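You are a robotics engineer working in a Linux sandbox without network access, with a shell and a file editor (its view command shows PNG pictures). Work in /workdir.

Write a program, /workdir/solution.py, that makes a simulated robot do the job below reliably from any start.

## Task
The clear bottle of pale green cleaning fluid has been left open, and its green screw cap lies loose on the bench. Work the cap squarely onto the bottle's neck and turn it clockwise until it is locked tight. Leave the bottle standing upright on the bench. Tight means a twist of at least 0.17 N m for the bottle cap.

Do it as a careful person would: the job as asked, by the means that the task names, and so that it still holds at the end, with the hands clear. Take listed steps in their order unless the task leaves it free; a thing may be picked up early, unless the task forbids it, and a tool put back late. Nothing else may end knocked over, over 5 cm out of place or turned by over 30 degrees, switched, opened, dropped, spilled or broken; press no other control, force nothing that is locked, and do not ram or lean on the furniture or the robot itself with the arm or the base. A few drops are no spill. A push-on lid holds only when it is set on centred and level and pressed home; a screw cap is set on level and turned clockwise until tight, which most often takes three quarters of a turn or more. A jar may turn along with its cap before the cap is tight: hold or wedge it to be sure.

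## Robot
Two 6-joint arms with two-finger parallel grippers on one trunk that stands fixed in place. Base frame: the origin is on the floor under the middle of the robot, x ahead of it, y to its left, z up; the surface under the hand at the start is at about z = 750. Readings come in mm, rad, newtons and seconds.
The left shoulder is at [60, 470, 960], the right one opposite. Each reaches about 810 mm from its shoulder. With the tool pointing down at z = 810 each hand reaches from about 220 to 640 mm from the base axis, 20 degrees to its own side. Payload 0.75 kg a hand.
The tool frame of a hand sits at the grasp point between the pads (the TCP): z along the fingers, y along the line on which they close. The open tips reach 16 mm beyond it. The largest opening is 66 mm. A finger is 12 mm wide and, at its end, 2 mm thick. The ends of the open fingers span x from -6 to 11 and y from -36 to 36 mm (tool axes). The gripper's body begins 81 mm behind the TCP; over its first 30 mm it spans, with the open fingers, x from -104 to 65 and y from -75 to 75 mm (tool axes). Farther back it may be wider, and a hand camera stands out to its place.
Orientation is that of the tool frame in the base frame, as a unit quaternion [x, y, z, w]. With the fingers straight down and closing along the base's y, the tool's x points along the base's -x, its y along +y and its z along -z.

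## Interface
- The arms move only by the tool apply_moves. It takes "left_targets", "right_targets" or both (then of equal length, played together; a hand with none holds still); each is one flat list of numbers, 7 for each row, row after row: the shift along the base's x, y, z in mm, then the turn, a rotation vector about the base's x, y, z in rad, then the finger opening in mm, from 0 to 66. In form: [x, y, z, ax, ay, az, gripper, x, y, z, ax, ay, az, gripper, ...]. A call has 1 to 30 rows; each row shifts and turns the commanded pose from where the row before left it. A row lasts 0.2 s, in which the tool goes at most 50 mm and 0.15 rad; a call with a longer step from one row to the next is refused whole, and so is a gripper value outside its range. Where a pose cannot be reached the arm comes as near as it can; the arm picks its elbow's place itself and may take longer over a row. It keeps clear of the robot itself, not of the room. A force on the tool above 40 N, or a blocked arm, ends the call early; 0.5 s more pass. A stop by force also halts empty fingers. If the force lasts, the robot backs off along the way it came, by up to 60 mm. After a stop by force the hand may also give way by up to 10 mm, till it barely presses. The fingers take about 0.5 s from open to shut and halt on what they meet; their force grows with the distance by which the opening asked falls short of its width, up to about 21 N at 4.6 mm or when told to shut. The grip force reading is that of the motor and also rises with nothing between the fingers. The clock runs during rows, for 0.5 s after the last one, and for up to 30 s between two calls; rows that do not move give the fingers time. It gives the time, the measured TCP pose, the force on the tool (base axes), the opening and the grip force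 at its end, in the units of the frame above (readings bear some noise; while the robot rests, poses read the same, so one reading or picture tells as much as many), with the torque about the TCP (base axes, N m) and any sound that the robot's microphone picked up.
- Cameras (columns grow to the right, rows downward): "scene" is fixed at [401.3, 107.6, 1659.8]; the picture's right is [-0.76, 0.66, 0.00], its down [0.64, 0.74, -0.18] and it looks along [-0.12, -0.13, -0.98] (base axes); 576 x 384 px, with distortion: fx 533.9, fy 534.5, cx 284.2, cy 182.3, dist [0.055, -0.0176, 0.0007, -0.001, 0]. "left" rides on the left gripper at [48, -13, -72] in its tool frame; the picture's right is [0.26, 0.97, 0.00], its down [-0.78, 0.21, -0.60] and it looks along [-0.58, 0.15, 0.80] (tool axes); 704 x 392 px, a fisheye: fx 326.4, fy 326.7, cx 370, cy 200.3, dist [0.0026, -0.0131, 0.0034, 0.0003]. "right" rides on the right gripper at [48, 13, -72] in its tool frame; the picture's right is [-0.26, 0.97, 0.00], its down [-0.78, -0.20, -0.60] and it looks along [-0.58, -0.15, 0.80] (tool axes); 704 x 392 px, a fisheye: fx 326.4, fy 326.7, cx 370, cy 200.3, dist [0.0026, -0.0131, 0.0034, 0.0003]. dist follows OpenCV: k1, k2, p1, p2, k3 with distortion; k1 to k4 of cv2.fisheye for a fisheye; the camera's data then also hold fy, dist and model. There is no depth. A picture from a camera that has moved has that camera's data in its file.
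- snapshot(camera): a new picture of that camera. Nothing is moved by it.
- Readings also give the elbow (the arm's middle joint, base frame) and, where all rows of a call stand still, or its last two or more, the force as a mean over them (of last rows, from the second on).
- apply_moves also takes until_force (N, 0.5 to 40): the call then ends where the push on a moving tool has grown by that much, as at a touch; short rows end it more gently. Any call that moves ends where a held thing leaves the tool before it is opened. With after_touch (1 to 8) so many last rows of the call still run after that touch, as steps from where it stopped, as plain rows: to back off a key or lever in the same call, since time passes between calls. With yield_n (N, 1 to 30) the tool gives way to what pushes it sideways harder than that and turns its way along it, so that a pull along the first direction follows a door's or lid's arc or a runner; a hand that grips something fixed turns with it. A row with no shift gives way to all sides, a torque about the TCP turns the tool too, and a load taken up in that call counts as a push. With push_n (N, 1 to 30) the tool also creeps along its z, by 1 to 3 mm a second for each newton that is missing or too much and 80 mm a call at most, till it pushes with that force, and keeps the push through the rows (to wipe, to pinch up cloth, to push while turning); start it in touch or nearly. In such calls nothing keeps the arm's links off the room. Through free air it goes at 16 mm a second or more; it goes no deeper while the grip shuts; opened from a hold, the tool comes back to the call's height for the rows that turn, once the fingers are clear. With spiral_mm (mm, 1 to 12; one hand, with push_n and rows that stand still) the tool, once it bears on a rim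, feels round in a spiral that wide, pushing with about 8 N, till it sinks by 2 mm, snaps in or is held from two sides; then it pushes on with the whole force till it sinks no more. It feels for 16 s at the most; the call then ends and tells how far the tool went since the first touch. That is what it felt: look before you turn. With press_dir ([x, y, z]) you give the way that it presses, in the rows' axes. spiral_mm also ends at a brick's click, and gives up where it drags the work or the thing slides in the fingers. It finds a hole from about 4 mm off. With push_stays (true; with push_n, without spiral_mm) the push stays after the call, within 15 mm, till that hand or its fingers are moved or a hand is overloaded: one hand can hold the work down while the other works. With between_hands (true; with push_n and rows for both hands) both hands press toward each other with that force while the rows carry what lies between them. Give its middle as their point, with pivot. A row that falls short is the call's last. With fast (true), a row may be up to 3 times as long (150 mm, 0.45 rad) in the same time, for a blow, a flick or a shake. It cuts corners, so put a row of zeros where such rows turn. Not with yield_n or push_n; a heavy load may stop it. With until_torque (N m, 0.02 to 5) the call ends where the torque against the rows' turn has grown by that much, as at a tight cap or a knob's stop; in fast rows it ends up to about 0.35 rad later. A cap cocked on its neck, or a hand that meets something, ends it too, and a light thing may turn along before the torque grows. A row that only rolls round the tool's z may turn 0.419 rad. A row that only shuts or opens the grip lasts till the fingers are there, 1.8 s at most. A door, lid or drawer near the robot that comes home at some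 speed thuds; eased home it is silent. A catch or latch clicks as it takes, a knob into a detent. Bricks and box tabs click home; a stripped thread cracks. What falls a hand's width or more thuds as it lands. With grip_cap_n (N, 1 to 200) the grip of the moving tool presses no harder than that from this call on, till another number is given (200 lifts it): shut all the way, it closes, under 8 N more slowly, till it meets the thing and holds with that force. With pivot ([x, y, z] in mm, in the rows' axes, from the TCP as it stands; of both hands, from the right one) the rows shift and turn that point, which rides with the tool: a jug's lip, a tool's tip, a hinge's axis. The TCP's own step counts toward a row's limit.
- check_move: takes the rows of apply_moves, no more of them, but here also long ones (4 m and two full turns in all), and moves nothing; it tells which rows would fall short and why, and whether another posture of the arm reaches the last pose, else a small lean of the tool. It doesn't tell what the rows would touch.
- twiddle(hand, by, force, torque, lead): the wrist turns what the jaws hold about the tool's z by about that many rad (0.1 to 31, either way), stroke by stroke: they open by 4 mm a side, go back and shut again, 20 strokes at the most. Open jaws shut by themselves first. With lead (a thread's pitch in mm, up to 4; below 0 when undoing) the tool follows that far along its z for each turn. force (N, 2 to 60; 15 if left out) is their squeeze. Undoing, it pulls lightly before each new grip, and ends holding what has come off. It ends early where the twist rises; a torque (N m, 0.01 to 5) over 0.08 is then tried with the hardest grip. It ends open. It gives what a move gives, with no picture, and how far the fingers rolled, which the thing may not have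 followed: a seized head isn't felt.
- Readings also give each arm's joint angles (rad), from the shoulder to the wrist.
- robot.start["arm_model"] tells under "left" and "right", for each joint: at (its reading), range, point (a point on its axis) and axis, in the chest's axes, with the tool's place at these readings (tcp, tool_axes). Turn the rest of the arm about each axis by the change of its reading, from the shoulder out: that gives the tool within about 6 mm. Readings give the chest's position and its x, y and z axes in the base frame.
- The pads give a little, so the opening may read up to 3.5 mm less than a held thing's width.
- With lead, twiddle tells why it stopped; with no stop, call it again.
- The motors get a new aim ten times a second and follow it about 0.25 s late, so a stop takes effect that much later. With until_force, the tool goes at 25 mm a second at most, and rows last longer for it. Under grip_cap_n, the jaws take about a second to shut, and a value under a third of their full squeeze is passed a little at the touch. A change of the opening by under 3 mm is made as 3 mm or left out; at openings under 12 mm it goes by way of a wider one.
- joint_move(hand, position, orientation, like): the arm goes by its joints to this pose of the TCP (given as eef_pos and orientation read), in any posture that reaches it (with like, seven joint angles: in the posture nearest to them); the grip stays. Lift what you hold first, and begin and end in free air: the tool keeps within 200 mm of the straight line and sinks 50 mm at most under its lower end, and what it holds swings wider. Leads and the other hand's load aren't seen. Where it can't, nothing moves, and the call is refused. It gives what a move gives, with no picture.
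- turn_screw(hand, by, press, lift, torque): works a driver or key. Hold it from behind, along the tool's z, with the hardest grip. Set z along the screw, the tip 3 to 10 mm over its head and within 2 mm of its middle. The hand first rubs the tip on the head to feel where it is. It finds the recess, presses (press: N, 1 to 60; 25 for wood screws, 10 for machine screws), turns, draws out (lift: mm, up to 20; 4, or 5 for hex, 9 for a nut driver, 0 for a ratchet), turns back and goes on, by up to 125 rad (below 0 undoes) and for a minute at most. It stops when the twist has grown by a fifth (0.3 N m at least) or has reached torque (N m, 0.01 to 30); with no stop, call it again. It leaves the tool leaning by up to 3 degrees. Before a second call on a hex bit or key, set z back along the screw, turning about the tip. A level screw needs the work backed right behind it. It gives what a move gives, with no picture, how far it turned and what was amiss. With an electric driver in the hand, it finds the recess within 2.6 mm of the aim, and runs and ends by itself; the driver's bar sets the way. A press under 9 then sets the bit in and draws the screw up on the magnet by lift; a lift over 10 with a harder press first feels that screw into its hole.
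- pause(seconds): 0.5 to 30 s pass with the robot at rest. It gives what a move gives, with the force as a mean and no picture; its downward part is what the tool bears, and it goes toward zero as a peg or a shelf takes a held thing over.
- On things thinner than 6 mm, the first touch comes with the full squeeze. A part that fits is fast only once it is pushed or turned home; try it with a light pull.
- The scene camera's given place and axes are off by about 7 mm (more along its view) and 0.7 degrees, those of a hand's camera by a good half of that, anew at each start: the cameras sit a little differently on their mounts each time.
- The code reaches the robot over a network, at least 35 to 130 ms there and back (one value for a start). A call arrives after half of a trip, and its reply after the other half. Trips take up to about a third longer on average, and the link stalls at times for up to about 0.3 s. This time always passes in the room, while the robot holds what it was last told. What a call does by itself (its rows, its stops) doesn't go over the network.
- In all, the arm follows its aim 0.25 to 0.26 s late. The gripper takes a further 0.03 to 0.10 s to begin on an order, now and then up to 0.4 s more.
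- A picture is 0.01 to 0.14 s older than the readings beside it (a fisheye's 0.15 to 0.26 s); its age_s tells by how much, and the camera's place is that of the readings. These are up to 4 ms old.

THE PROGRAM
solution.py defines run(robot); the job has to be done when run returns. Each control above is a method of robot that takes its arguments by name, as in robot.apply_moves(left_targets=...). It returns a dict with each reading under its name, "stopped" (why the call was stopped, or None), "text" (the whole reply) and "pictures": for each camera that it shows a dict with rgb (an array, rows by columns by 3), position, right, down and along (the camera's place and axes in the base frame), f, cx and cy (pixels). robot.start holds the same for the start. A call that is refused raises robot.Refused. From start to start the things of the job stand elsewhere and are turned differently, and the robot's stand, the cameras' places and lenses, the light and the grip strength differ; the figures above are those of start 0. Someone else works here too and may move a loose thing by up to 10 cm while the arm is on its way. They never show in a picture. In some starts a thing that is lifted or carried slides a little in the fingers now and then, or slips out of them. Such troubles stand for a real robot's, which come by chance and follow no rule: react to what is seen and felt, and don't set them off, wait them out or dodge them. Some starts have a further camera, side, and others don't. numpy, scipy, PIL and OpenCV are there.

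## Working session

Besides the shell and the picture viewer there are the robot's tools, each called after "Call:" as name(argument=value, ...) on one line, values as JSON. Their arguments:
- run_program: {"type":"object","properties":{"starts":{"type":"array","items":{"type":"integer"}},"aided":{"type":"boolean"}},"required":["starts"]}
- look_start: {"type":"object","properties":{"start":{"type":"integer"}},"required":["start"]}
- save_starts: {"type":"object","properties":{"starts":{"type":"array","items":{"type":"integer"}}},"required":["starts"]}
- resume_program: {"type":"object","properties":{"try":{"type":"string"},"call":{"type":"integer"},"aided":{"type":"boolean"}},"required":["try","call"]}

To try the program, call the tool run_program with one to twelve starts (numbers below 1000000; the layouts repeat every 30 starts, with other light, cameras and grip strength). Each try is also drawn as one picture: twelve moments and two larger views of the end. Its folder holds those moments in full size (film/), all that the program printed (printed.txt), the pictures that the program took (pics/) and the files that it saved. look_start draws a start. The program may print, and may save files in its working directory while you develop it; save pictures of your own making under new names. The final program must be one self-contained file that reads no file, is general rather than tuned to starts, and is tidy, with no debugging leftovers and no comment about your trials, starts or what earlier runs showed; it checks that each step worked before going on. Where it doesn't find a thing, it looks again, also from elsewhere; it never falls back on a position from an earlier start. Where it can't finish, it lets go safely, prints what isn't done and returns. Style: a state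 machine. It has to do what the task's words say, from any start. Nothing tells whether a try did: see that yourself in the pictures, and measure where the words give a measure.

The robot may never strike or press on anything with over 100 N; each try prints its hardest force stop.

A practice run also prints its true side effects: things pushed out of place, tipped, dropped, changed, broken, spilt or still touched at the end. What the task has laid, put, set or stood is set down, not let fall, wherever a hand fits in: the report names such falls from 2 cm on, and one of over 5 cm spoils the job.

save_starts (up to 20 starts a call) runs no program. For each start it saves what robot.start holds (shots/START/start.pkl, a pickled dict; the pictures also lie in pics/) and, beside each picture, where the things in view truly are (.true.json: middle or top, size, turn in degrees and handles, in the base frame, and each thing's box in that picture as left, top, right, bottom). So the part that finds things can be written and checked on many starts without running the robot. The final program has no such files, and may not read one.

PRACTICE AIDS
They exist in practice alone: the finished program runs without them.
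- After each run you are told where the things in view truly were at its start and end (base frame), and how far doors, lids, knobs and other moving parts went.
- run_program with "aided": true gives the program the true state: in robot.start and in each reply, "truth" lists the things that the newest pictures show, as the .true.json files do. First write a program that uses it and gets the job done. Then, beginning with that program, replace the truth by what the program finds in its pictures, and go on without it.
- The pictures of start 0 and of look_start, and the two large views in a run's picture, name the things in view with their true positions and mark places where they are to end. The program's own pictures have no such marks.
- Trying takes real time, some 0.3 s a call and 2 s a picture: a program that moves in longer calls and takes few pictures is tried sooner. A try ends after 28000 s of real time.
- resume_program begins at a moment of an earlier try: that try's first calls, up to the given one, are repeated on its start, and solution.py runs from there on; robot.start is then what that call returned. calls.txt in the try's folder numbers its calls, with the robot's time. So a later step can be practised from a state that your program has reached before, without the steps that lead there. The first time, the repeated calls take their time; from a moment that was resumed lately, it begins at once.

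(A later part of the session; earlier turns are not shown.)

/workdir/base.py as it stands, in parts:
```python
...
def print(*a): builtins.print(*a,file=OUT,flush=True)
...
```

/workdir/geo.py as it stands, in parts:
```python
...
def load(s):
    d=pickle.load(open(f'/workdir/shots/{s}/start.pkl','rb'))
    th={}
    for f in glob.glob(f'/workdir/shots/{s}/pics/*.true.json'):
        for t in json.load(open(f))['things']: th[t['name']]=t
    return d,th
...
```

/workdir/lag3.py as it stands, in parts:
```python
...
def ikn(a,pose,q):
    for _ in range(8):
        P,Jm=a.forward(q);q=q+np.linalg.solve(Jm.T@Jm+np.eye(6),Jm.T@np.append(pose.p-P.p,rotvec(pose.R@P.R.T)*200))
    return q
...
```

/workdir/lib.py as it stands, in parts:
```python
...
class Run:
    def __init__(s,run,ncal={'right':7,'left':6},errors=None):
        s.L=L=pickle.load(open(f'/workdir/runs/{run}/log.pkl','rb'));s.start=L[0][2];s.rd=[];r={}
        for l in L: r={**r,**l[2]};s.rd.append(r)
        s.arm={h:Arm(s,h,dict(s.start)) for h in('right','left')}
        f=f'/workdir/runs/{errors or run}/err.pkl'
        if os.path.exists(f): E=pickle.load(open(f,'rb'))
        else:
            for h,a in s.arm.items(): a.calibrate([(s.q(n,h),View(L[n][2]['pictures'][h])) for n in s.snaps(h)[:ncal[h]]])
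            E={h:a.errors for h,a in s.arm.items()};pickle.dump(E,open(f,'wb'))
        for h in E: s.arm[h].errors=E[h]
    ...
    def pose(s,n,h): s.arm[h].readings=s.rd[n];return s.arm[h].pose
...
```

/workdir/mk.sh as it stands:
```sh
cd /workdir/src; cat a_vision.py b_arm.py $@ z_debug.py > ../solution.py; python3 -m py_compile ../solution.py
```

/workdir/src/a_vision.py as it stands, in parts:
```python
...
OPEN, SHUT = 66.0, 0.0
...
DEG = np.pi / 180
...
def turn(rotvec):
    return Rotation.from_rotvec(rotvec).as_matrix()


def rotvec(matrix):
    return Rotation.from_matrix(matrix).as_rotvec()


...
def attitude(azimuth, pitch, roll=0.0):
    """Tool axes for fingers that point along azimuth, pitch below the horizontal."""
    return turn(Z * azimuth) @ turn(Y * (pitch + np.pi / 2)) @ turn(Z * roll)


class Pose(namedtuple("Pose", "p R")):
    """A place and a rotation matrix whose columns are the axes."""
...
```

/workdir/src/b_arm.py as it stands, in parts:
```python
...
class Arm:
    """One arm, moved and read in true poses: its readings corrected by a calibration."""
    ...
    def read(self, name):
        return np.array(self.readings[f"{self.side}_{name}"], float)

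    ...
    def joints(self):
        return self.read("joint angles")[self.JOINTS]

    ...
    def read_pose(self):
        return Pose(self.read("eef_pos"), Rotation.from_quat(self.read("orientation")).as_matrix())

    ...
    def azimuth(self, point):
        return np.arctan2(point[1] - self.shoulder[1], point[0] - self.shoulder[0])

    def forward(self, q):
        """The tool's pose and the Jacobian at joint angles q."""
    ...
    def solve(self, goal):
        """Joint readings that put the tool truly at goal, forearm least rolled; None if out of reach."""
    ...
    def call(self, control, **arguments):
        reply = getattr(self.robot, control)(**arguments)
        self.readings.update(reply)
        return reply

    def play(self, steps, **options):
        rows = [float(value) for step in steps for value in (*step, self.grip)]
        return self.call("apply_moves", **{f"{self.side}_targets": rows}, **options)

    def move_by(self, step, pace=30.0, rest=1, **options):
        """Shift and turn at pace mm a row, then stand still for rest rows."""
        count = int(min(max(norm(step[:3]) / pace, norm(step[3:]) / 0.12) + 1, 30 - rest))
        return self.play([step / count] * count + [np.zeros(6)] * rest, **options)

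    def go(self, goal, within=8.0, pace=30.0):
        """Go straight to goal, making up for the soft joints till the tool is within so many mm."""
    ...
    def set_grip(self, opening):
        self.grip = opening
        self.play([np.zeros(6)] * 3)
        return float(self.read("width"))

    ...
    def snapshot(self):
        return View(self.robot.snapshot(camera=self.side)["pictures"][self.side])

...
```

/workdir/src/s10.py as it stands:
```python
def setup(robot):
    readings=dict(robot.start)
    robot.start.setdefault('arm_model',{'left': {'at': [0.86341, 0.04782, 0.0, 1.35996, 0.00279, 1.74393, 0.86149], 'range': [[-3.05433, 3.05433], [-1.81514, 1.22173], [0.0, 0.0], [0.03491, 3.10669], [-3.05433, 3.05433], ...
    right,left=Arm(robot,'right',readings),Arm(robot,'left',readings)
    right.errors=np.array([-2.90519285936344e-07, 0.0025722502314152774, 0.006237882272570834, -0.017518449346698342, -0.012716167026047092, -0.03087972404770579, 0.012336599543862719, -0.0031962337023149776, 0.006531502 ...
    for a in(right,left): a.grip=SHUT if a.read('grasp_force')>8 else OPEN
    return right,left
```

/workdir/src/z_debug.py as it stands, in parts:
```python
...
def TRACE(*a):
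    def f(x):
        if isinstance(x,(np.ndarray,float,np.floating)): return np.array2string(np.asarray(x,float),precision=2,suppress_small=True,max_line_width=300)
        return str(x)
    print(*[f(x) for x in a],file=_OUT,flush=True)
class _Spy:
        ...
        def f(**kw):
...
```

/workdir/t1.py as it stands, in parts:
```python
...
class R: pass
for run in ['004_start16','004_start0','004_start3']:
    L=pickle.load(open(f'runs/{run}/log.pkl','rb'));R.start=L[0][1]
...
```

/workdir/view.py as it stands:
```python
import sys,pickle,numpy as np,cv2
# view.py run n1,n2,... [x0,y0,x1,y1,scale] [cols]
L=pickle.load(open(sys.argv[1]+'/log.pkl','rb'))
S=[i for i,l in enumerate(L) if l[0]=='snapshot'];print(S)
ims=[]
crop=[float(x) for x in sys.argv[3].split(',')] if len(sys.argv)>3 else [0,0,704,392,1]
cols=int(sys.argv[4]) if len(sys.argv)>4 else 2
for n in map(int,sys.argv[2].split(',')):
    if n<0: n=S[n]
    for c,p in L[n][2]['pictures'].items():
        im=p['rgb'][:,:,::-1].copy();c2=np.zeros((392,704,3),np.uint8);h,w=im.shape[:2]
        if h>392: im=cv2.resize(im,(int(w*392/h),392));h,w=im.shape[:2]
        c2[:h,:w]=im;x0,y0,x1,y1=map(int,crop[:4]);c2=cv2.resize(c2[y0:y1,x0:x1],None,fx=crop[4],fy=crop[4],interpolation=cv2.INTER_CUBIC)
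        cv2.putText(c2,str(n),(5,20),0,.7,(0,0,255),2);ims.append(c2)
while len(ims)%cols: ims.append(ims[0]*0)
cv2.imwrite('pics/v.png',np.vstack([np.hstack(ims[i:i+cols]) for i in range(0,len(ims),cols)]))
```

```bash
cd /workdir && cat > src/e5.py <<'E'
def run(robot):
    right,left=setup(robot)
    def T(): TRACE('   true',right.pose.p,right.pose.R[:,2]/DEG,[t['foot_top_z'] for t in robot.snapshot(camera='right').get('truth',[]) if 'bottle' in t['name']])
    def roll(a,n,**k):
        z=right.read_pose.R[:,2]
        return right.play([np.r_[0,0,0,z*a/n]]*n,**k)
    right.grip=44
    roll(-2.5,8);T()
    right.set_grip(SHUT);T()
    for i in range(11):
        r=roll(0.5,4,until_torque=0.25);T()
        if r['stopped']: break
    right.call('pause',seconds=1)
    right.set_grip(46);T()
    roll(-2.5-right.joints[5],15);T()
    right.set_grip(SHUT);T()
    for i in range(8):
        r=roll(0.5,4,until_torque=0.25);T()
        if r['stopped']: break
    right.call('pause',seconds=1)
    right.set_grip(46);T()
E
sh mk.sh s10.py e5.py
```

```text
(no output)
```

Call:
resume_program(try="009_start10", call=111, aided=true)

```text
start 10: the program ran to its end; ended at 164 s after 36 calls; force stops 0; side effects: fluid bottle is still touched; picture: runs/010_start10/film.png
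truly, at the start (base frame, mm): cleaning fluid bottle middle [435.0, 100.0, 839.0], turned -113.0 degrees; bottle cap middle [420.0, -100.0, 758.0], turned -90.0 degrees; fan rotor middle [547.0, 360.0, 1156.0], turned to -0.2 degrees (shut 0.0, open 360.0); tilting fan head middle [547.0, 389.0, 1157.0], turned to -0.0 degrees (shut 0.0, open 30.0); speaker module middle [642.0, -127.0, 789.0], turned -88.0 degrees; opened phone middle [692.0, -106.0, 789.0], turned -88.0 degrees; table fan middle [551.0, 424.0, 935.0], turned -90.0 degrees
truly, at the end (base frame, mm): cleaning fluid bottle middle [378.0, -73.0, 840.0], turned -134.0 degrees; bottle cap middle [377.0, -68.0, 925.0], turned 98.0 degrees; speaker module middle [642.0, -127.0, 789.0], turned -88.0 degrees; opened phone middle [692.0, -106.0, 789.0], turned -88.0 degrees; logic board middle [702.0, -114.0, 788.0], turned -88.0 degrees; speaker module middle [649.0, 156.0, 800.0], turned -85.0 degrees; speaker module middle [662.0, 151.0, 793.0], turned -81.0 degrees; curved tweezers middle [719.0, -239.0, 787.0], turned -5.0 degrees; tweezer arm middle [709.0, -236.0, 792.0], turned to 3.2 degrees (shut 0.0, open 3.0); rear camera middle [753.0, -124.0, 789.0], turned -88.0 degrees; repair mat middle [750.0, -100.0, 786.0], turned -88.0 degrees; lap desk middle [767.0, -72.0, 766.0], turned -90.0 degrees; connector plate middle [775.0, -42.0, 786.0], turned -87.0 degrees; logic board middle [707.0, 173.0, 799.0], turned -85.0 degrees; opened phone middle [697.0, 180.0, 800.0], turned -85.0 degrees; right folding leg middle [768.0, -187.0, 760.0], turned to 0.1 degrees (shut 0.0, open 102.0)
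truly, parts that move: fan rotor turns from 0 (shut) to 360 (open) degrees: -0.2 at the start, -0.2 to -0.2 on the way, -0.2 at the end; tilting fan head turns from 0 (shut) to 30 (open) degrees: -0 at the start, -0 to -0 on the way, -0 at the end; tweezer arm turns from 0 (shut) to 3 (open) degrees: 3.2 at the start, 3.2 to 3.2 on the way, 3.2 at the end; right folding leg turns from 0 (shut) to 102 (open) degrees: 0.1 at the start, 0.1 to 0.1 on the way, 0.1 at the end; left folding leg turns from 0 (shut) to 102 (open) degrees: 0.1 at the start, 0.1 to 0.1 on the way, 0.1 at the end
```

```bash
cd /workdir && cat runs/010_start10/out.txt | cut -c1-320
```

```text
#1 apply r 8r [0.0 0.0 0.0] [2.5 -1.1 143.2] > [379.8 -70.4 936.0] q7 -2.82 F [-13.9 -16.9 -3.3] M [0.14 0.0 -0.03] w 44.3 0. t 133. 
#2 snap right ('bottle', [380.0, -73.0, 839.0], -128.0, 1) ('le cap', [381.0, -72.0, 927.0], 13.0, 1)
   true [383.11 -71.85 932.7 ] [ -1.74  -0.75 -57.26] [[750.0, 929.0], [918.0, 935.0]]
#3 apply r 3r [0.0 0.0 0.0] [0.0 0.0 0.0] > [381.3 -70.9 936.2] q7 -2.83 F [-5.6 -7.8 2.2] M [-0.29 0.13 -0.07] w 32. 33.2 t 134.5 
#4 snap right ('bottle', [380.0, -73.0, 839.0], -128.0, 1) ('le cap', [381.0, -71.0, 927.0], 13.0, 1)
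   true [384.62 -72.36 932.9 ] [ -1.68  -0.98 -57.26] [[750.0, 929.0], [918.0, 935.0]]
#5 apply r 4r [0.0 0.0 0.0] [-1.3 -0.3 -28.6] until_torque=0.25 > [381.7 -70.7 936.0] q7 -2.33 F [-13.5 -17.8 -0.2] M [0.54 -0.25 0.09] w 32. 33.2 t 136.1 
#6 snap right ('bottle', [381.0, -73.0, 840.0], -128.0, 2) ('le cap', [381.0, -70.0, 927.0], -15.0, 2)
   true [385.02 -72.16 932.73] [ -1.35  -1.12 -57.27] [[749.0, 930.0], [918.0, 935.0]]
#7 apply r 4r [0.0 0.0 0.0] [-1.1 -0.3 -28.6] until_torque=0.25 > [381.6 -70.6 935.9] q7 -1.83 F [-6.6 -8.8 -0.2] M [0.3 -0.09 0.05] w 32. 32.5 t 137.6 
#8 snap right ('bottle', [381.0, -73.0, 840.0], -128.0, 2) ('le cap', [381.0, -70.0, 927.0], -44.0, 2)
   true [384.94 -72.02 932.66] [ -1.16  -1.42 -57.27] [[749.0, 930.0], [918.0, 936.0]]
#9 apply r 4r [0.0 0.0 0.0] [-1.0 -0.5 -28.6] until_torque=0.25 > [381.4 -70.5 935.7] q7 -1.33 F [-7.7 -10.5 -1.0] M [0.29 -0.31 0.12] w 32. 33.1 t 139.2 
#10 snap right ('bottle', [381.0, -73.0, 840.0], -128.0, 3) ('le cap', [381.0, -69.0, 926.0], -73.0, 3)
   true [384.73 -71.91 932.48] [ -0.83  -1.64 -57.27] [[749.0, 931.0], [917.0, 935.0]]
#11 apply r 4r [0.0 0.0 0.0] [-0.9 -0.6 -28.6] until_torque=0.25 > [381.2 -71.1 935.4] q7 -0.83 F [-9.1 -11.4 0.1] M [0.3 -0.49 0.06] w 32. 32.7 t 140.7 
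#12 snap right ('bottle', [381.0, -73.0, 840.0], -128.0, 3) ('le cap', [382.0, -69.0, 926.0], -102.0, 3)
   true [384.56 -72.5  932.19] [ -0.83  -2.12 -57.25] [[749.0, 931.0], [917.0, 935.0]]
#13 apply r 4r [0.0 0.0 0.0] [-0.9 -0.8 -28.6] until_torque=0.25 > [380.6 -71.0 935.1] q7 -0.32 F [-9.1 -11.8 0.4] M [0.45 -0.41 0.09] w 32. 33. t 142.2 
#14 snap right ('bottle', [381.0, -73.0, 840.0], -128.0, 3) ('le cap', [381.0, -69.0, 926.0], -131.0, 3)
   true [383.96 -72.41 931.91] [ -0.44  -2.51 -57.24] [[749.0, 931.0], [917.0, 935.0]]
#15 apply r 4r [0.0 0.0 0.0] [-0.7 -1.0 -28.6] until_torque=0.25 > [379.9 -70.8 934.9] q7 0.18 F [-3.3 -3.5 3.5] M [-0.09 0.18 0.05] w 32. 33.7 t 143.9 
#16 snap right ('bottle', [381.0, -73.0, 840.0], -128.0, 3) ('le cap', [381.0, -69.0, 925.0], -159.0, 3)
   true [383.24 -72.19 931.7 ] [ -0.69  -3.01 -57.21] [[749.0, 931.0], [916.0, 934.0]]
#17 apply r 4r [0.0 0.0 0.0] [-0.8 -1.3 -28.6] until_torque=0.25 > [379.0 -70.0 934.3] q7 0.68 F [-16.2 -21.5 -0.7] M [0.65 0.0 0.01] w 32. 32.7 t 145.4 
#18 snap right ('bottle', [381.0, -73.0, 840.0], -128.0, 3) ('le cap', [381.0, -69.0, 925.0], 172.0, 3)
   true [382.36 -71.37 931.13] [ -0.38  -3.23 -57.2 ] [[749.0, 931.0], [916.0, 934.0]]
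#19 apply r 4r [0.0 0.0 0.0] [-0.7 -1.4 -28.6] until_torque=0.25 > [378.6 -68.6 934.0] q7 1.19 F [-6.1 -6.5 0.1] M [0.49 0.19 0.09] w 32. 33.1 t 146.9 
#20 snap right ('bottle', [381.0, -73.0, 840.0], -128.0, 3) ('le cap', [380.0, -68.0, 925.0], 144.0, 3)
   true [381.99 -69.92 930.85] [ -0.34  -3.73 -57.17] [[749.0, 931.0], [916.0, 934.0]]
#21 apply r 4r [0.0 0.0 0.0] [-0.6 -1.6 -28.6] until_torque=0.25 > [378.4 -67.8 933.7] q7 1.68 F [0.0 1.2 0.8] M [0.26 0.26 0.25] w 32. 32.5 t 148.5 
#22 snap right ('bottle', [380.0, -73.0, 840.0], -128.0, 3) ('le cap', [380.0, -68.0, 925.0], 116.0, 4)
   true [381.8  -69.11 930.56] [ -0.31  -4.13 -57.15] [[749.0, 932.0], [915.0, 934.0]]
#23 apply r 4r [0.0 0.0 0.0] [-0.6 -1.8 -28.6] until_torque=0.25 > [375.8 -67.2 933.7] q7 2.03 F [-4.5 -5.8 -0.1] M [0.04 0.18 -0.37] w 32. 33.1 t 150.1 stopped in row 4 (right hand): the torque grew by the amount asked; the commanded pose is now the measured one
      ['stopped in row 4 (right hand): the torque grew by the amount asked; the commanded pose is now the measured one']
#24 snap right ('bottle', [378.0, -74.0, 840.0], -134.0, 3) ('le cap', [378.0, -69.0, 925.0], 99.0, 3)
   true [379.21 -68.5  930.57] [ -0.12  -4.75 -57.1 ] [[749.0, 932.0], [916.0, 934.0]]
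#25 pause r  seconds=1 > [375.8 -67.2 933.7] q7 2.02 F [-4.6 -5.0 0.8] M [0.2 0.14 -0.34] w 32. 32.5 t 151.8 
#26 apply r 3r [0.0 0.0 0.0] [0.0 0.0 0.0] > [375.7 -67.2 933.7] q7 2.03 F [-7.5 -8.3 -2.7] M [0.2 -0.28 0.0] w 46.1 0.1 t 153.6 
#27 snap right ('bottle', [378.0, -73.0, 840.0], -134.0, 3) ('le cap', [377.0, -69.0, 925.0], 99.0, 3)
   true [379.1  -68.5  930.57] [ -0.08  -4.91 -57.08] [[749.0, 932.0], [916.0, 934.0]]
#28 apply r 15r [0.0 0.0 0.0] [4.6 20.3 258.5] > [377.1 -67.2 931.0] q7 -2.5 F [11.8 15.2 4.1] M [-0.29 0.13 -0.03] w 46.1 0. t 157.3 
#29 snap right ('bottle', [378.0, -73.0, 840.0], -134.0, 3) ('le cap', [377.0, -68.0, 925.0], 99.0, 3)
   true [380.52 -68.44 927.91] [ -0.24  -7.41 -56.81] [[749.0, 932.0], [916.0, 934.0]]
#30 apply r 3r [0.0 0.0 0.0] [0.0 0.0 0.0] > [377.7 -68.1 930.1] q7 -2.51 F [14.9 17.1 5.2] M [-0.23 0.29 -0.1] w 32. 32.6 t 158.9 
#31 snap right ('bottle', [378.0, -73.0, 840.0], -134.0, 3) ('le cap', [378.0, -68.0, 925.0], 99.0, 3)
   true [381.12 -69.37 927.02] [ -0.09  -7.51 -56.8 ] [[749.0, 932.0], [916.0, 934.0]]
#32 apply r 4r [0.0 0.0 0.0] [-0.5 -3.5 -28.4] until_torque=0.25 > [377.2 -68.1 930.2] q7 -2.42 F [-0.2 0.8 0.8] M [-0.34 -0.13 -0.38] w 32.4 33.1 t 160.1 stopped in row 3 (right hand): the torque grew by the amount asked; the commanded pose is now the measured one
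      ['stopped in row 3 (right hand): the torque grew by the amount asked; the commanded pose is now the measured one']
#33 snap right ('bottle', [378.0, -73.0, 840.0], -134.0, 4) ('le cap', [376.0, -68.0, 925.0], 98.0, 4)
   true [380.61 -69.37 927.11] [ -0.17  -7.43 -56.81] [[749.0, 932.0], [915.0, 934.0]]
#34 pause r  seconds=1 > [377.4 -68.1 930.2] q7 -2.43 F [-4.6 -4.7 -0.2] M [0.24 -0.24 -0.32] w 32. 32.8 t 161.8 
#35 apply r 3r [0.0 0.0 0.0] [0.0 0.0 0.0] > [377.0 -68.7 930.6] q7 -2.43 F [-11.6 -15.8 -5.7] M [0.22 -0.27 0.05] w 46.1 0. t 163.6 
#36 snap right ('bottle', [378.0, -73.0, 840.0], -134.0, 4) ('le cap', [377.0, -68.0, 925.0], 98.0, 4)
   true [380.42 -69.97 927.51] [ -0.25  -7.68 -56.78] [[749.0, 932.0], [915.0, 934.0]]
cpu 1.12
```

```bash
cd /workdir && cat lag3.py; python3 lag3.py 005_start10 right 2>&1 | cut -c1-200 | head -40
```

```text
from lib import *
def ikn(a,pose,q):
    for _ in range(8):
        P,Jm=a.forward(q);q=q+np.linalg.solve(Jm.T@Jm+np.eye(6),Jm.T@np.append(pose.p-P.p,rotvec(pose.R@P.R.T)*200))
    return q
def table(r,h,n0=0,n1=999):
    a=r.arm[h];f=lambda v,k=1e3:' '.join('%4.0f'%(x*k) for x in v);lag=np.zeros(6)
    for n,l in enumerate(r.L):
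        if l[0]=='apply_moves' and h+'_targets' in l[1] and n0<=n<=n1:
            a.readings=r.rd[n-1];P0=a.read_pose;q0=ikn(a,P0,a.joints);a.readings=r.rd[n];q=ikn(a,a.read_pose,a.joints)
            rows=np.reshape(l[1][h+'_targets'],(-1,7)).sum(0)
            C=a.forward(q0+lag)[0];qc=ikn(a,Pose(C.p+rows[:3],turn(rows[3:6])@C.R),q);dc=qc-q0-lag;lag=qc-q
            Jm=a.forward(q)[1];Jw=Jm[:3,:3]+np.cross(Jm[3:,:3].T/200,-199.7*a.read_pose.R[:,2]).T;tau=np.r_[Jw.T@a.read('wrist_force')/1000+Jm[3:,:3].T@a.read('moment')/200,Jm[3:,3:].T@a.read('moment')/200]
            print('%3d'%n,'dcmd',f(dc[:3]),'| dq',f((q-q0)[:3]),'| lag',f(lag[:3]),'| -tau',f(-tau[:3],100))
if __name__=='__main__':
    table(Run('005_start10'),'right',15)
    table(Run('006_start10',errors='005_start10'),'left',0,25)
 15 dcmd -168 -297  419 | dq -152 -269  407 | lag  -15  -28   12 | -tau  -29 -295  199
 30 dcmd   48  446 -250 | dq   40  424 -241 | lag   -7   -5    3 | -tau   89  216 -233
 32 dcmd    8  235 -294 | dq    7  242 -306 | lag   -7  -12   15 | -tau   39  184 -226
 33 dcmd   -1   -7   10 | dq    0    0   -1 | lag   -8  -19   25 | -tau   16  188  -60
 34 dcmd   -1   -7   10 | dq    0    1    2 | lag   -9  -27   34 | -tau   10   57   50
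 36 dcmd   -2   43   54 | dq   -0   26   55 | lag  -10  -10   33 | -tau  -66  224  172
 37 dcmd   -1   17   -2 | dq    0   18    3 | lag  -11  -10   28 | -tau   -7  249   20
 38 dcmd   -1   -1   -4 | dq    0    2   -2 | lag  -13  -13   26 | -tau  -41  159  -71
 39 dcmd   -2   -3   -2 | dq   -2   -0   -3 | lag  -12  -16   27 | -tau   -9  202 -216
 41 dcmd    2   38    4 | dq    0   34   -0 | lag  -11  -12   31 | -tau    2  242   41
 42 dcmd    2    4    3 | dq   -0    4    1 | lag   -9  -11   33 | -tau   24  194  115
 43 dcmd    2    0    2 | dq    0    0    3 | lag   -7  -11   32 | -tau   72  197  182
 44 dcmd    2   12   -1 | dq    2   10    1 | lag   -6   -9   30 | -tau    2  196  115
 45 dcmd    0    2   -2 | dq    0    1    1 | lag   -6   -9   28 | -tau   79  372  136
 46 dcmd    0    0   -2 | dq    0    1   -1 | lag   -6   -9   26 | -tau   21  462  254
 48 dcmd    0   -0    0 | dq   -0   -1    1 | lag   -6   -9   26 | -tau   35  431  -65
 50 dcmd    0  -38   -3 | dq   -0    0   -2 | lag   -6  -46   25 | -tau   48 -233  -92
 51 dcmd    0  -35   -5 | dq    2  -23    0 | lag   -7  -58   20 | -tau   84 -428 -214
 52 dcmd -114 -367  580 | dq -103 -378  572 | lag  -17  -47   28 | -tau  -33 -322  167
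 53 dcmd   -8   16   25 | dq   -9   -1   35 | lag  -16  -31   18 | -tau   -3 -248  169
  2 dcmd    4   23  -92 | dq    5   23  -94 | lag   -1   -0    1 | -tau  -22  186 -193
  4 dcmd   -1   15  -55 | dq   -2   15  -56 | lag   -1    1    2 | -tau   38  155 -195
  6 dcmd    1   15  -45 | dq    1   12  -42 | lag   -1    3   -0 | -tau  -28  202 -165
  8 dcmd   -0   10  -26 | dq    0   15  -27 | lag   -1   -2    1 | -tau   38  201 -193
 10 dcmd   -0    0    0 | dq    1    1   -2 | lag   -3   -3    3 | -tau   38  137 -198
 12 dcmd   -0  -46   11 | dq   -2  -13   -1 | lag   -1  -36   15 | -tau  -11 -314  138
 13 dcmd    2  -33   11 | dq   -1  -17   12 | lag    2  -51   13 | -tau   50 -458  147
 14 dcmd    3  -15   -2 | dq    5  -16    0 | lag    1  -50   11 | -tau   48 -504   57
 16 dcmd   94   47 -119 | dq   92   11 -106 | lag    3  -14   -3 | -tau   33   98 -261
 17 dcmd    3   32  -12 | dq    4   29   -9 | lag    2  -11   -5 | -tau   25   90 -264
 19 dcmd   84   60 -148 | dq   85   61 -151 | lag    1  -12   -2 | -tau   16   95 -259
 21 dcmd   78   72 -174 | dq   81   74 -176 | lag   -2  -14   -1 | -tau   -1   71 -258
 23 dcmd   -2   36   -9 | dq   -2   35  -12 | lag   -2  -13    3 | -tau  -21  199 -170
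 24 dcmd   -1    1    3 | dq   -2    1   -1 | lag   -1  -13    7 | -tau  -60  156 -119
 25 dcmd    1   -0    4 | dq    2   -1    0 | lag   -2  -12   10 | -tau   -4  122   38
```

```bash
cd /workdir && ls runs/004_start16 runs/003_start0 | head -20; cat > lag4.py <<'E'
from lib import *
from lag3 import ikn
import glob
def table(run,h):
    fn=f'runs/{run}/log.pkl';L=pickle.load(open(fn,'rb'))
    class R: start=L[0][2]
    rd=dict(L[0][2]);a=Arm(R,h,rd);f=lambda v,k=1e3:' '.join('%5.0f'%(x*k) for x in v);C=a.read_pose
    for n,l in enumerate(L[1:],1):
        q0=ikn(a,a.read_pose,a.joints);rd.update(l[2])
        if l[0]=='apply_moves' and h+'_targets' in l[1]:
            q=ikn(a,a.read_pose,a.joints)
            for r in np.reshape(l[1][h+'_targets'],(-1,7)): C=Pose(C.p+r[:3],turn(r[3:6])@C.R)
            print('%3d'%n,'dq',f(q-q0),'| lag',f(ikn(a,C,q)-q),l[2]['stopped'] or '')
            if n>30: break
for run,h in(('004_start16','right'),('004_start3','right'),('005_start10','right'),('005_start10','left')):
    print(run,h)
    try: table(run,h)
    except Exception as e: print(repr(e))
E
python3 lag4.py
```

```text
runs/003_start0:
calls.txt
film
film.png
log.pkl
pics
printed.txt
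solution.py

runs/004_start16:
calls.txt
film
film.png
log.pkl
pics
printed.txt
sfm_left.pkl
sfm_right.pkl
solution.py
004_start16 right
IndexError('tuple index out of range')
004_start3 right
IndexError('tuple index out of range')
005_start10 right
  1 dq  -106  -134   350     1  -243  -188 | lag    -1   -10    -7    -2    -3    -4 
  3 dq   -87    27   -20   272  -481   124 | lag     1    12    -9     1     5     3 
  5 dq    85  -402   397  -529    87  -588 | lag     9   -13    11   -28    -6    23 
  7 dq  -219   393  -397   342   152  -404 | lag    13     9     0   -20   -17    23 
  9 dq   521  -220   250  -568  -326  1705 | lag     3   -14     1    -0     4    11 
 11 dq  -302   382  -503   467   570  -205 | lag   -12    19   -21    12     9   -10 
 13 dq   111    68   -81    25    94 -1251 | lag     9    11    -9   -16    -2     3 
 15 dq  -152  -269   407    -5   -90   649 | lag    -5   -12    -1    -3     0     2 
 30 dq    40   424  -241    -4  -208   616 | lag    -3    22   -33     8    12   -10 
 32 dq     7   242  -306     9    68     0 | lag    -4    19   -33    14    18   -16 
005_start10 left
 16 dq     4   172   113    -5  -338    96 | lag     0    18   -12     1     0     3 
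 18 dq   -45    85   -13   235  -453   -73 | lag    -2     9   -21     7     3    -3 
 20 dq   158  -442   402  -418    77  -298 | lag     2   -17     2   -12     5     1 
 22 dq  -199   452  -491   190   274  -423 | lag     2     2    -7   -10     1     7 
 24 dq   342  -276   449  -417  -654  1144 | lag    -0   -18    -4    -3     0     4 
 26 dq  -399    -6   -32  1038   -95 -1655 | lag    -1     7   -16   -28     2    22 
 28 dq    31   121  -191  -608   467   346 | lag     6    15   -22   -21     5    17 
 56 dq     2   562    27   -12  -643     7 | lag   -18  -142  -567   -27  1608    15 
```

```bash
cd /workdir && cat > src/e6.py <<'E'
def run(robot):
    readings=dict(robot.start)
    right,left=Arm(robot,'right',readings),Arm(robot,'left',readings)
    def ikn(a,pose,q):
        for _ in range(8):
            P,Jm=a.forward(q);q=q+np.linalg.solve(Jm.T@Jm+np.eye(6),Jm.T@np.append(pose.p-P.p,rotvec(pose.R@P.R.T)*200))
        return q
    for arm,p,pitch in((right,(380,-200,850),90),(right,(375,-90,1000),90),(left,(400,130,1030),40)):
        p=np.array(p,float)
        arm.go(Pose(p,attitude(arm.azimuth(p),pitch*DEG)),20)
        out=[]
        for s in(1,-1,1,-1,1):
            d=s*np.array([.03,.07,-.05,.05,.05,.05]);q0=ikn(arm,arm.read_pose,arm.joints)
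            A,B=arm.forward(q0)[0],arm.forward(q0+d)[0]
            arm.move_by(np.append(B.p-A.p,rotvec(B.R@A.R.T)),8)
            out.append((d-(ikn(arm,arm.read_pose,arm.joints)-q0))*s*1000)
        TRACE(arm.side,p,np.mean(out[1:],0).round(),np.std(out[1:],0).round(1))
E
sh mk.sh e6.py
```

```text
(no output)
```

Call:
run_program(starts=[1,2,4,5,6,7], aided=true)

```text
start 1: the program ran to its end; ended at 32 s after 18 calls; force stops 0; side effects: none; picture: runs/011_start1/film.png
truly, at the start (base frame, mm): cleaning fluid bottle middle [480.0, 152.0, 839.0], turned 112.0 degrees; fan rotor middle [547.0, 459.0, 1156.0], turned to -0.2 degrees (shut 0.0, open 360.0); tilting fan head middle [547.0, 489.0, 1157.0], turned to -0.0 degrees (shut 0.0, open 30.0); bottle cap middle [420.0, 0.0, 758.0], turned -90.0 degrees; speaker module middle [649.0, 256.0, 800.0], turned -85.0 degrees; table fan middle [551.0, 524.0, 935.0], turned -90.0 degrees
truly, at the end (base frame, mm): cleaning fluid bottle middle [480.0, 152.0, 839.0], turned 112.0 degrees; bottle cap middle [420.0, 0.0, 758.0], turned -90.0 degrees; speaker module middle [642.0, -27.0, 789.0], turned -88.0 degrees; speaker module middle [649.0, 256.0, 800.0], turned -85.0 degrees; opened phone middle [692.0, -6.0, 789.0], turned -88.0 degrees; logic board middle [702.0, -14.0, 788.0], turned -88.0 degrees; opened phone middle [697.0, 280.0, 800.0], turned -85.0 degrees; fan rotor middle [547.0, 459.0, 1156.0], turned to -0.2 degrees (shut 0.0, open 360.0); logic board middle [707.0, 272.0, 799.0], turned -85.0 degrees; tweezer arm middle [709.0, -136.0, 792.0], turned to 3.2 degrees (shut 0.0, open 3.0); curved tweezers middle [719.0, -139.0, 787.0], turned -5.0 degrees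; opened phone middle [709.0, 277.0, 793.0], turned -82.0 degrees; mobile phone middle [710.0, 274.0, 786.0], turned -88.0 degrees; tilting fan head middle [547.0, 489.0, 1157.0], turned to -0.0 degrees (shut 0.0, open 30.0); repair mat middle [750.0, 0.0, 786.0], turned -88.0 degrees; rear camera middle [753.0, -24.0, 789.0], turned -88.0 degrees
truly, parts that move: fan rotor turns from 0 (shut) to 360 (open) degrees: -0.2 at the start, -0.2 to -0.2 on the way, -0.2 at the end; tilting fan head turns from 0 (shut) to 30 (open) degrees: -0 at the start, -0 to -0 on the way, -0 at the end; tweezer arm turns from 0 (shut) to 3 (open) degrees: 3.2 at the start, 3.2 to 3.2 on the way, 3.2 at the end

start 2: the program ran to its end; ended at 32 s after 18 calls; force stops 0; side effects: none; picture: runs/011_start2/film.png
truly, at the start (base frame, mm): cleaning fluid bottle middle [354.0, 153.0, 839.0], turned -55.0 degrees; fan rotor middle [547.0, 410.0, 1156.0], turned to -0.2 degrees (shut 0.0, open 360.0); bottle cap middle [420.0, -50.0, 758.0], turned -90.0 degrees; tilting fan head middle [547.0, 439.0, 1157.0], turned to -0.0 degrees (shut 0.0, open 30.0)
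truly, at the end (base frame, mm): cleaning fluid bottle middle [354.0, 153.0, 839.0], turned -55.0 degrees; bottle cap middle [420.0, -50.0, 758.0], turned -90.0 degrees; speaker module middle [649.0, 206.0, 800.0], turned -85.0 degrees; speaker module middle [642.0, -77.0, 789.0], turned -88.0 degrees; speaker module middle [662.0, 201.0, 793.0], turned -81.0 degrees; fan rotor middle [547.0, 410.0, 1156.0], turned to -0.2 degrees (shut 0.0, open 360.0); tilting fan head middle [547.0, 439.0, 1157.0], turned to -0.0 degrees (shut 0.0, open 30.0); opened phone middle [697.0, 230.0, 800.0], turned -85.0 degrees; opened phone middle [692.0, -56.0, 789.0], turned -88.0 degrees; logic board middle [707.0, 223.0, 799.0], turned -85.0 degrees; logic board middle [702.0, -64.0, 788.0], turned -88.0 degrees; opened phone middle [709.0, 228.0, 793.0], turned -81.0 degrees; mobile phone middle [710.0, 224.0, 786.0], turned -88.0 degrees; logic board middle [720.0, 221.0, 792.0], turned -81.0 degrees; tweezer arm middle [709.0, -186.0, 792.0], turned to 3.2 degrees (shut 0.0, open 3.0); curved tweezers middle [719.0, -189.0, 787.0], turned -5.0 degrees
truly, parts that move: fan rotor turns from 0 (shut) to 360 (open) degrees: -0.2 at the start, -0.2 to -0.2 on the way, -0.2 at the end; tilting fan head turns from 0 (shut) to 30 (open) degrees: -0 at the start, -0 to -0 on the way, -0 at the end; tweezer arm turns from 0 (shut) to 3 (open) degrees: 3.2 at the start, 3.2 to 3.2 on the way, 3.2 at the end

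start 4: the program ran to its end; ended at 31 s after 18 calls; force stops 0; side effects: none; picture: runs/011_start4/film.png
truly, at the start (base frame, mm): cleaning fluid bottle middle [468.0, 104.0, 839.0], turned 136.0 degrees; bottle cap middle [420.0, -50.0, 758.0], turned -90.0 degrees; fan rotor middle [547.0, 410.0, 1156.0], turned to -0.2 degrees (shut 0.0, open 360.0); tilting fan head middle [547.0, 439.0, 1157.0], turned to -0.0 degrees (shut 0.0, open 30.0); speaker module middle [642.0, -77.0, 789.0], turned -88.0 degrees; fan dial middle [516.0, 481.0, 951.0], turned to 0.0 degrees (shut 0.0, open 120.0); opened phone middle [692.0, -56.0, 789.0], turned -88.0 degrees; logic board middle [702.0, -64.0, 788.0], turned -88.0 degrees; tweezer arm middle [709.0, -186.0, 792.0], turned to 3.2 degrees (shut 0.0, open 3.0)
truly, at the end (base frame, mm): cleaning fluid bottle middle [468.0, 104.0, 839.0], turned 136.0 degrees; bottle cap middle [420.0, -50.0, 758.0], turned -90.0 degrees; speaker module middle [649.0, 206.0, 800.0], turned -85.0 degrees; fan rotor middle [547.0, 410.0, 1156.0], turned to -0.2 degrees (shut 0.0, open 360.0); opened phone middle [692.0, -56.0, 789.0], turned -88.0 degrees; opened phone middle [697.0, 230.0, 800.0], turned -85.0 degrees; tilting fan head middle [547.0, 439.0, 1157.0], turned to -0.0 degrees (shut 0.0, open 30.0); fan dial middle [516.0, 481.0, 951.0], turned to 0.0 degrees (shut 0.0, open 120.0); logic board middle [707.0, 223.0, 799.0], turned -85.0 degrees; opened phone middle [709.0, 228.0, 793.0], turned -81.0 degrees; mobile phone middle [710.0, 224.0, 786.0], turned -88.0 degrees; logic board middle [720.0, 221.0, 792.0], turned -81.0 degrees; table fan middle [551.0, 474.0, 935.0], turned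 -90.0 degrees; repair mat middle [750.0, -50.0, 786.0], turned -88.0 degrees; inline switch middle [716.0, 301.0, 761.0], turned -78.0 degrees
truly, parts that move: fan rotor turns from 0 (shut) to 360 (open) degrees: -0.2 at the start, -0.2 to -0.2 on the way, -0.2 at the end; tilting fan head turns from 0 (shut) to 30 (open) degrees: -0 at the start, -0 to -0 on the way, -0 at the end; fan dial turns from 0 (shut) to 120 (open) degrees: 0 at the start, 0 to 0 on the way, 0 at the end; tweezer arm turns from 0 (shut) to 3 (open) degrees: 3.2 at the start, 3.2 to 3.2 on the way, 3.2 at the end

start 5: the program ran to its end; ended at 32 s after 18 calls; force stops 0; side effects: none; picture: runs/011_start5/film.png
truly, at the start (base frame, mm): cleaning fluid bottle middle [497.0, 123.0, 839.0], turned 133.0 degrees; fan rotor middle [597.0, 459.0, 1156.0], turned to -0.2 degrees (shut 0.0, open 360.0); tilting fan head middle [597.0, 489.0, 1157.0], turned to -0.0 degrees (shut 0.0, open 30.0); bottle cap middle [470.0, 0.0, 758.0], turned -90.0 degrees; fan dial middle [566.0, 531.0, 951.0], turned to 0.0 degrees (shut 0.0, open 120.0)
truly, at the end (base frame, mm): cleaning fluid bottle middle [497.0, 123.0, 839.0], turned 133.0 degrees; bottle cap middle [470.0, 0.0, 758.0], turned -90.0 degrees; speaker module middle [692.0, -27.0, 789.0], turned -88.0 degrees; speaker module middle [699.0, 256.0, 800.0], turned -85.0 degrees; fan rotor middle [597.0, 459.0, 1156.0], turned to -0.2 degrees (shut 0.0, open 360.0); opened phone middle [742.0, -6.0, 789.0], turned -88.0 degrees; logic board middle [752.0, -14.0, 788.0], turned -88.0 degrees; opened phone middle [747.0, 280.0, 800.0], turned -85.0 degrees; tweezer arm middle [759.0, -136.0,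 792.0], turned to 3.2 degrees (shut 0.0, open 3.0); curved tweezers middle [769.0, -139.0, 787.0], turned -5.0 degrees; logic board middle [757.0, 272.0, 799.0], turned -85.0 degrees; tilting fan head middle [597.0, 489.0, 1157.0], turned to -0.0 degrees (shut 0.0, open 30.0)
truly, parts that move: fan rotor turns from 0 (shut) to 360 (open) degrees: -0.2 at the start, -0.2 to -0.2 on the way, -0.2 at the end; tilting fan head turns from 0 (shut) to 30 (open) degrees: -0 at the start, -0 to -0 on the way, -0 at the end; fan dial turns from 0 (shut) to 120 (open) degrees: 0 at the start, 0 to 0 on the way, 0 at the end; tweezer arm turns from 0 (shut) to 3 (open) degrees: 3.2 at the start, 3.2 to 3.2 on the way, 3.2 at the end

start 6: the program ran to its end; ended at 32 s after 18 calls; force stops 0; side effects: none; picture: runs/011_start6/film.png
truly, at the start (base frame, mm): cleaning fluid bottle middle [345.0, 71.0, 839.0], turned -27.0 degrees; bottle cap middle [420.0, -50.0, 758.0], turned -90.0 degrees; fan rotor middle [547.0, 410.0, 1156.0], turned to -0.2 degrees (shut 0.0, open 360.0); tilting fan head middle [547.0, 439.0, 1157.0], turned to -0.0 degrees (shut 0.0, open 30.0); speaker module middle [642.0, -77.0, 789.0], turned -88.0 degrees; fan dial middle [516.0, 481.0, 951.0], turned to 0.0 degrees (shut 0.0, open 120.0); opened phone middle [692.0, -56.0, 789.0], turned -88.0 degrees; logic board middle [702.0, -64.0, 788.0], turned -88.0 degrees; speaker module middle [649.0, 206.0, 800.0], turned -85.0 degrees
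truly, at the end (base frame, mm): cleaning fluid bottle middle [345.0, 71.0, 839.0], turned -27.0 degrees; bottle cap middle [420.0, -50.0, 758.0], turned -90.0 degrees; speaker module middle [649.0, 206.0, 800.0], turned -85.0 degrees; fan rotor middle [547.0, 410.0, 1156.0], turned to -0.2 degrees (shut 0.0, open 360.0); opened phone middle [692.0, -56.0, 789.0], turned -88.0 degrees; opened phone middle [697.0, 230.0, 800.0], turned -85.0 degrees; tilting fan head middle [547.0, 439.0, 1157.0], turned to -0.0 degrees (shut 0.0, open 30.0); fan dial middle [516.0, 481.0, 951.0], turned to 0.0 degrees (shut 0.0, open 120.0); logic board middle [707.0, 223.0, 799.0], turned -85.0 degrees; opened phone middle [709.0, 228.0, 793.0], turned -81.0 degrees; mobile phone middle [710.0, 224.0, 786.0], turned -88.0 degrees; logic board middle [720.0, 221.0, 792.0], turned -81.0 degrees; repair mat middle [750.0, -50.0, 786.0], turned -88.0 degrees; table fan middle [551.0, 474.0, 935.0], turned -90.0 degrees
truly, parts that move: fan rotor turns from 0 (shut) to 360 (open) degrees: -0.2 at the start, -0.2 to -0.2 on the way, -0.2 at the end; tilting fan head turns from 0 (shut) to 30 (open) degrees: -0 at the start, -0 to -0 on the way, -0 at the end; fan dial turns from 0 (shut) to 120 (open) degrees: 0 at the start, 0 to 0 on the way, 0 at the end; tweezer arm turns from 0 (shut) to 3 (open) degrees: 3.2 at the start, 3.2 to 3.2 on the way, 3.2 at the end

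start 7: the program ran to its end; ended at 32 s after 18 calls; force stops 0; side effects: none; picture: runs/011_start7/film.png
truly, at the start (base frame, mm): cleaning fluid bottle middle [462.0, 208.0, 839.0], turned -75.0 degrees; bottle cap middle [470.0, 0.0, 758.0], turned -90.0 degrees; fan rotor middle [597.0, 460.0, 1156.0], turned to -0.2 degrees (shut 0.0, open 360.0); tilting fan head middle [597.0, 489.0, 1157.0], turned to -0.0 degrees (shut 0.0, open 30.0); fan dial middle [566.0, 531.0, 951.0], turned to 0.0 degrees (shut 0.0, open 120.0); speaker module middle [692.0, -27.0, 789.0], turned -88.0 degrees; table fan middle [601.0, 524.0, 935.0], turned -90.0 degrees
truly, at the end (base frame, mm): cleaning fluid bottle middle [462.0, 208.0, 839.0], turned -75.0 degrees; bottle cap middle [470.0, 0.0, 758.0], turned -90.0 degrees; speaker module middle [692.0, -27.0, 789.0], turned -88.0 degrees; speaker module middle [699.0, 256.0, 800.0], turned -85.0 degrees; fan rotor middle [597.0, 460.0, 1156.0], turned to -0.2 degrees (shut 0.0, open 360.0); opened phone middle [742.0, -6.0, 789.0], turned -88.0 degrees; opened phone middle [747.0, 280.0, 800.0], turned -85.0 degrees; logic board middle [757.0, 273.0, 799.0], turned -85.0 degrees; logic board middle [752.0, -14.0, 788.0], turned -88.0 degrees; tilting fan head middle [597.0, 489.0, 1157.0], turned to -0.0 degrees (shut 0.0, open 30.0); fan dial middle [566.0, 531.0, 951.0], turned to 0.0 degrees (shut 0.0, open 120.0); tweezer arm middle [759.0, -136.0, 792.0], turned to 3.2 degrees (shut 0.0, open 3.0); opened phone middle [759.0, 278.0, 793.0], turned -81.0 degrees; curved tweezers middle [769.0, -139.0, 787.0], turned -5.0 degrees
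truly, parts that move: fan rotor turns from 0 (shut) to 360 (open) degrees: -0.2 at the start, -0.2 to -0.2 on the way, -0.2 at the end; tilting fan head turns from 0 (shut) to 30 (open) degrees: -0 at the start, -0 to -0 on the way, -0 at the end; fan dial turns from 0 (shut) to 120 (open) degrees: 0 at the start, 0 to 0 on the way, 0 at the end; tweezer arm turns from 0 (shut) to 3 (open) degrees: 3.2 at the start, 3.2 to 3.2 on the way, 3.2 at the end
```

```bash
cd /workdir && grep -h -E "^(left|right)" runs/011_*/out.txt
```

```text
right [ 380. -200.  850.] [  5.  40. -18.   8.   8.   9.] [1.6 1.  1.8 1.8 2.3 2.6]
right [ 375.  -90. 1000.] [  6.  50. -28.   8.  16.   7.] [1.3 3.6 7.  2.8 4.9 2.6]
left [ 400.  130. 1030.] [  4.  35. -17.  10.   6.  -7.] [1.3 2.4 4.1 6.4 2.6 6.7]
right [ 380. -200.  850.] [  6.  38. -15.   4.  11.   6.] [3.4 1.7 3.9 2.5 3.9 4.9]
right [ 375.  -90. 1000.] [  6.  49. -26.   2.  17.   8.] [1.5 3.  7.2 1.4 4.9 2.9]
left [ 400.  130. 1030.] [  8.  36. -19.  -2.   9.   7.] [ 2.2  1.5  4.5  9.6  6.4 11.2]
right [ 380. -200.  850.] [  3.  41. -19.  11.  12.  -3.] [2.9 1.7 1.5 2.5 0.4 3.4]
right [ 375.  -90. 1000.] [  2.  46. -23.   4.  12.   3.] [ 1.3  7.1 10.8  1.1  3.9  2.2]
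left [ 400.  130. 1030.] [  7.  35. -21.  -5.  12.   8.] [2.  4.4 8.9 8.8 7.4 9.6]
right [ 380. -200.  850.] [  5.  39. -17.   5.   9.  10.] [1.  1.7 2.8 1.7 0.9 1.5]
right [ 375.  -90. 1000.] [  4.  48. -22.   8.  11.   4.] [1.  2.4 4.2 1.2 1.7 2.4]
left [ 400.  130. 1030.] [ -0.  40. -24.  30.  11. -25.] [ 1.9  1.3  2.  14.3  2.  16.6]
right [ 380. -200.  850.] [  1.  37. -17.   8.  14.   2.] [2.3 1.9 2.7 2.  4.6 2.2]
right [ 375.  -90. 1000.] [  5.  40. -15.   8.   8.   7.] [2.5 4.  5.6 1.3 3.3 3.3]
left [ 400.  130. 1030.] [  4.  32. -15.   7.  12.  -2.] [ 2.   2.3  2.4  9.8  2.6 12.6]
right [ 380. -200.  850.] [  4.  39. -22.   7.  11.   2.] [0.6 2.2 1.5 1.  3.1 2.1]
right [ 375.  -90. 1000.] [  6.  49. -30.   6.  18.   7.] [1.2 2.9 5.8 0.8 3.7 1.9]
left [ 400.  130. 1030.] [ -2.  34. -22.  39.  11. -39.] [1.8 1.6 1.  4.3 3.  2.6]
```

```bash
cd /workdir && cat > src/e5.py <<'E'
def run(robot):
    right,left=setup(robot)
    z=-Z
    def T(): 
        t={t['name'][-3:]:t for t in robot.snapshot(camera='right').get('truth',[]) if 'bottle' in t['name']}
        TRACE('@',right.joints[5],'Mz',right.read('moment')[2],'leftM',left.read('moment')[2],'rel',(t['cap']['yaw']-t['tle']['yaw'])%360,t['tle']['yaw'],t['cap']['centre'],t['tle']['tilt'],right.read('width'))
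    for i in range(22):
        right.play([np.r_[0,0,0,z*(0.1 if i<3 or i>17 else 0.05)]]+[np.zeros(6)]*3);T()
    right.set_grip(46);T()
E
sh mk.sh s10.py e5.py
```

```text
(no output)
```

Call:
resume_program(try="010_start10", call=131, aided=true)

```text
start 10: the program ran to its end; ended at 182 s after 46 calls; force stops 0; side effects: fluid bottle is still touched; picture: runs/012_start10/film.png
truly, at the start (base frame, mm): cleaning fluid bottle middle [435.0, 100.0, 839.0], turned -113.0 degrees; bottle cap middle [420.0, -100.0, 758.0], turned -90.0 degrees; fan rotor middle [547.0, 360.0, 1156.0], turned to -0.2 degrees (shut 0.0, open 360.0); tilting fan head middle [547.0, 389.0, 1157.0], turned to -0.0 degrees (shut 0.0, open 30.0); speaker module middle [642.0, -127.0, 789.0], turned -88.0 degrees; opened phone middle [692.0, -106.0, 789.0], turned -88.0 degrees; table fan middle [551.0, 424.0, 935.0], turned -90.0 degrees
truly, at the end (base frame, mm): cleaning fluid bottle middle [377.0, -74.0, 839.0], turned -133.0 degrees; bottle cap middle [377.0, -73.0, 924.0], turned 98.0 degrees; speaker module middle [642.0, -127.0, 789.0], turned -88.0 degrees; opened phone middle [692.0, -106.0, 789.0], turned -88.0 degrees; logic board middle [702.0, -114.0, 788.0], turned -88.0 degrees; speaker module middle [649.0, 156.0, 800.0], turned -85.0 degrees; speaker module middle [662.0, 151.0, 793.0], turned -81.0 degrees; curved tweezers middle [719.0, -239.0, 787.0], turned -5.0 degrees; tweezer arm middle [709.0, -236.0, 792.0], turned to 3.2 degrees (shut 0.0, open 3.0); rear camera middle [753.0, -124.0, 789.0], turned -88.0 degrees; repair mat middle [750.0, -100.0, 786.0], turned -88.0 degrees; lap desk middle [767.0, -72.0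, 766.0], turned -90.0 degrees; connector plate middle [775.0, -42.0, 786.0], turned -87.0 degrees; logic board middle [707.0, 173.0, 799.0], turned -85.0 degrees; opened phone middle [697.0, 180.0, 800.0], turned -85.0 degrees; right folding leg middle [768.0, -187.0, 760.0], turned to 0.1 degrees (shut 0.0, open 102.0)
truly, parts that move: fan rotor turns from 0 (shut) to 360 (open) degrees: -0.2 at the start, -0.2 to -0.2 on the way, -0.2 at the end; tilting fan head turns from 0 (shut) to 30 (open) degrees: -0 at the start, -0 to -0 on the way, -0 at the end; tweezer arm turns from 0 (shut) to 3 (open) degrees: 3.2 at the start, 3.2 to 3.2 on the way, 3.2 at the end; left folding leg turns from 0 (shut) to 102 (open) degrees: 0.1 at the start, 0.1 to 0.1 on the way, 0.1 at the end; right folding leg turns from 0 (shut) to 102 (open) degrees: 0.1 at the start, 0.1 to 0.1 on the way, 0.1 at the end
```

```bash
cd /workdir && grep -v "^#" runs/012_start10/out.txt | cut -c1-320
```

```text
@ 1.29 Mz 0.1 leftM -0.04 rel 266. -128. [380.0, -68.0, 925.0] 3 31.7
@ 1.38 Mz 0.1 leftM 0.03 rel 260. -128. [380.0, -69.0, 925.0] 3 31.7
@ 1.48 Mz 0.15 leftM -0.13 rel 255. -128. [380.0, -69.0, 925.0] 3 31.7
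@ 1.52 Mz 0.17 leftM -0.23 rel 252. -128. [380.0, -69.0, 925.0] 3 32.
@ 1.57 Mz 0.21 leftM -0.22 rel 250. -128. [380.0, -69.0, 925.0] 3 32.
@ 1.62 Mz 0.24 leftM -0.27 rel 247. -128. [380.0, -69.0, 925.0] 3 32.
@ 1.67 Mz 0.32 leftM -0.26 rel 244. -128. [380.0, -69.0, 925.0] 3 32.
@ 1.71 Mz 0.3 leftM -0.28 rel 242. -128. [380.0, -69.0, 925.0] 3 32.
@ 1.76 Mz 0.38 leftM -0.38 rel 239. -128. [380.0, -68.0, 925.0] 4 32.
@ 1.81 Mz 0.35 leftM -0.32 rel 237. -128. [380.0, -68.0, 925.0] 3 32.
@ 1.85 Mz 0.39 leftM -0.44 rel 234. -128. [381.0, -68.0, 925.0] 4 32.
@ 1.9 Mz 0.41 leftM -0.4 rel 232. -128. [381.0, -68.0, 925.0] 3 31.7
@ 1.94 Mz 0.66 leftM -0.48 rel 230. -128. [380.0, -68.0, 925.0] 4 31.7
@ 1.98 Mz 0.76 leftM -0.61 rel 230. -130. [380.0, -68.0, 925.0] 3 32.
@ 2.02 Mz 0.85 leftM -0.64 rel 230. -132. [379.0, -68.0, 925.0] 3 32.
@ 2.08 Mz 0.84 leftM -0.64 rel 230. -132. [379.0, -68.0, 924.0] 3 32.
@ 2.14 Mz 0.58 leftM -0.45 rel 230. -132. [378.0, -69.0, 924.0] 3 32.
@ 2.18 Mz 0.69 leftM -0.53 rel 230. -132. [378.0, -69.0, 924.0] 3 31.7
@ 2.27 Mz 0.8 leftM -0.66 rel 230. -132. [377.0, -70.0, 924.0] 3 31.3
@ 2.39 Mz 0.6 leftM -0.49 rel 231. -133. [377.0, -70.0, 924.0] 2 31.
@ 2.48 Mz 0.47 leftM -0.41 rel 231. -133. [377.0, -72.0, 924.0] 2 30.2
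@ 2.58 Mz 0.41 leftM -0.33 rel 230. -133. [377.0, -73.0, 924.0] 1 29.2
@ 2.62 Mz 0.05 leftM -0.1 rel 231. -133. [377.0, -73.0, 924.0] 1 46.1
cpu 1.12
```

```bash
cd /workdir && python3 view.py runs/008_start10 2,4,9,15 270,40,470,240,3 4 && cp pics/v.png pics/v1.png && python3 view.py runs/010_start10 2,8,27,36 270,40,470,240,3 4 && python3 -c "
import cv2,numpy as np
a=np.vstack([cv2.imread('pics/v1.png'),cv2.imread('pics/v.png')]);cv2.imwrite('pics/v.png',cv2.resize(a,None,fx=.75,fy=.75,interpolation=cv2.INTER_AREA))"
```

```text
[2, 4, 5, 7, 9, 11, 13, 15, 16]
[2, 4, 6, 8, 10, 12, 14, 16, 18, 20, 22, 24, 27, 29, 31, 33, 36]
```

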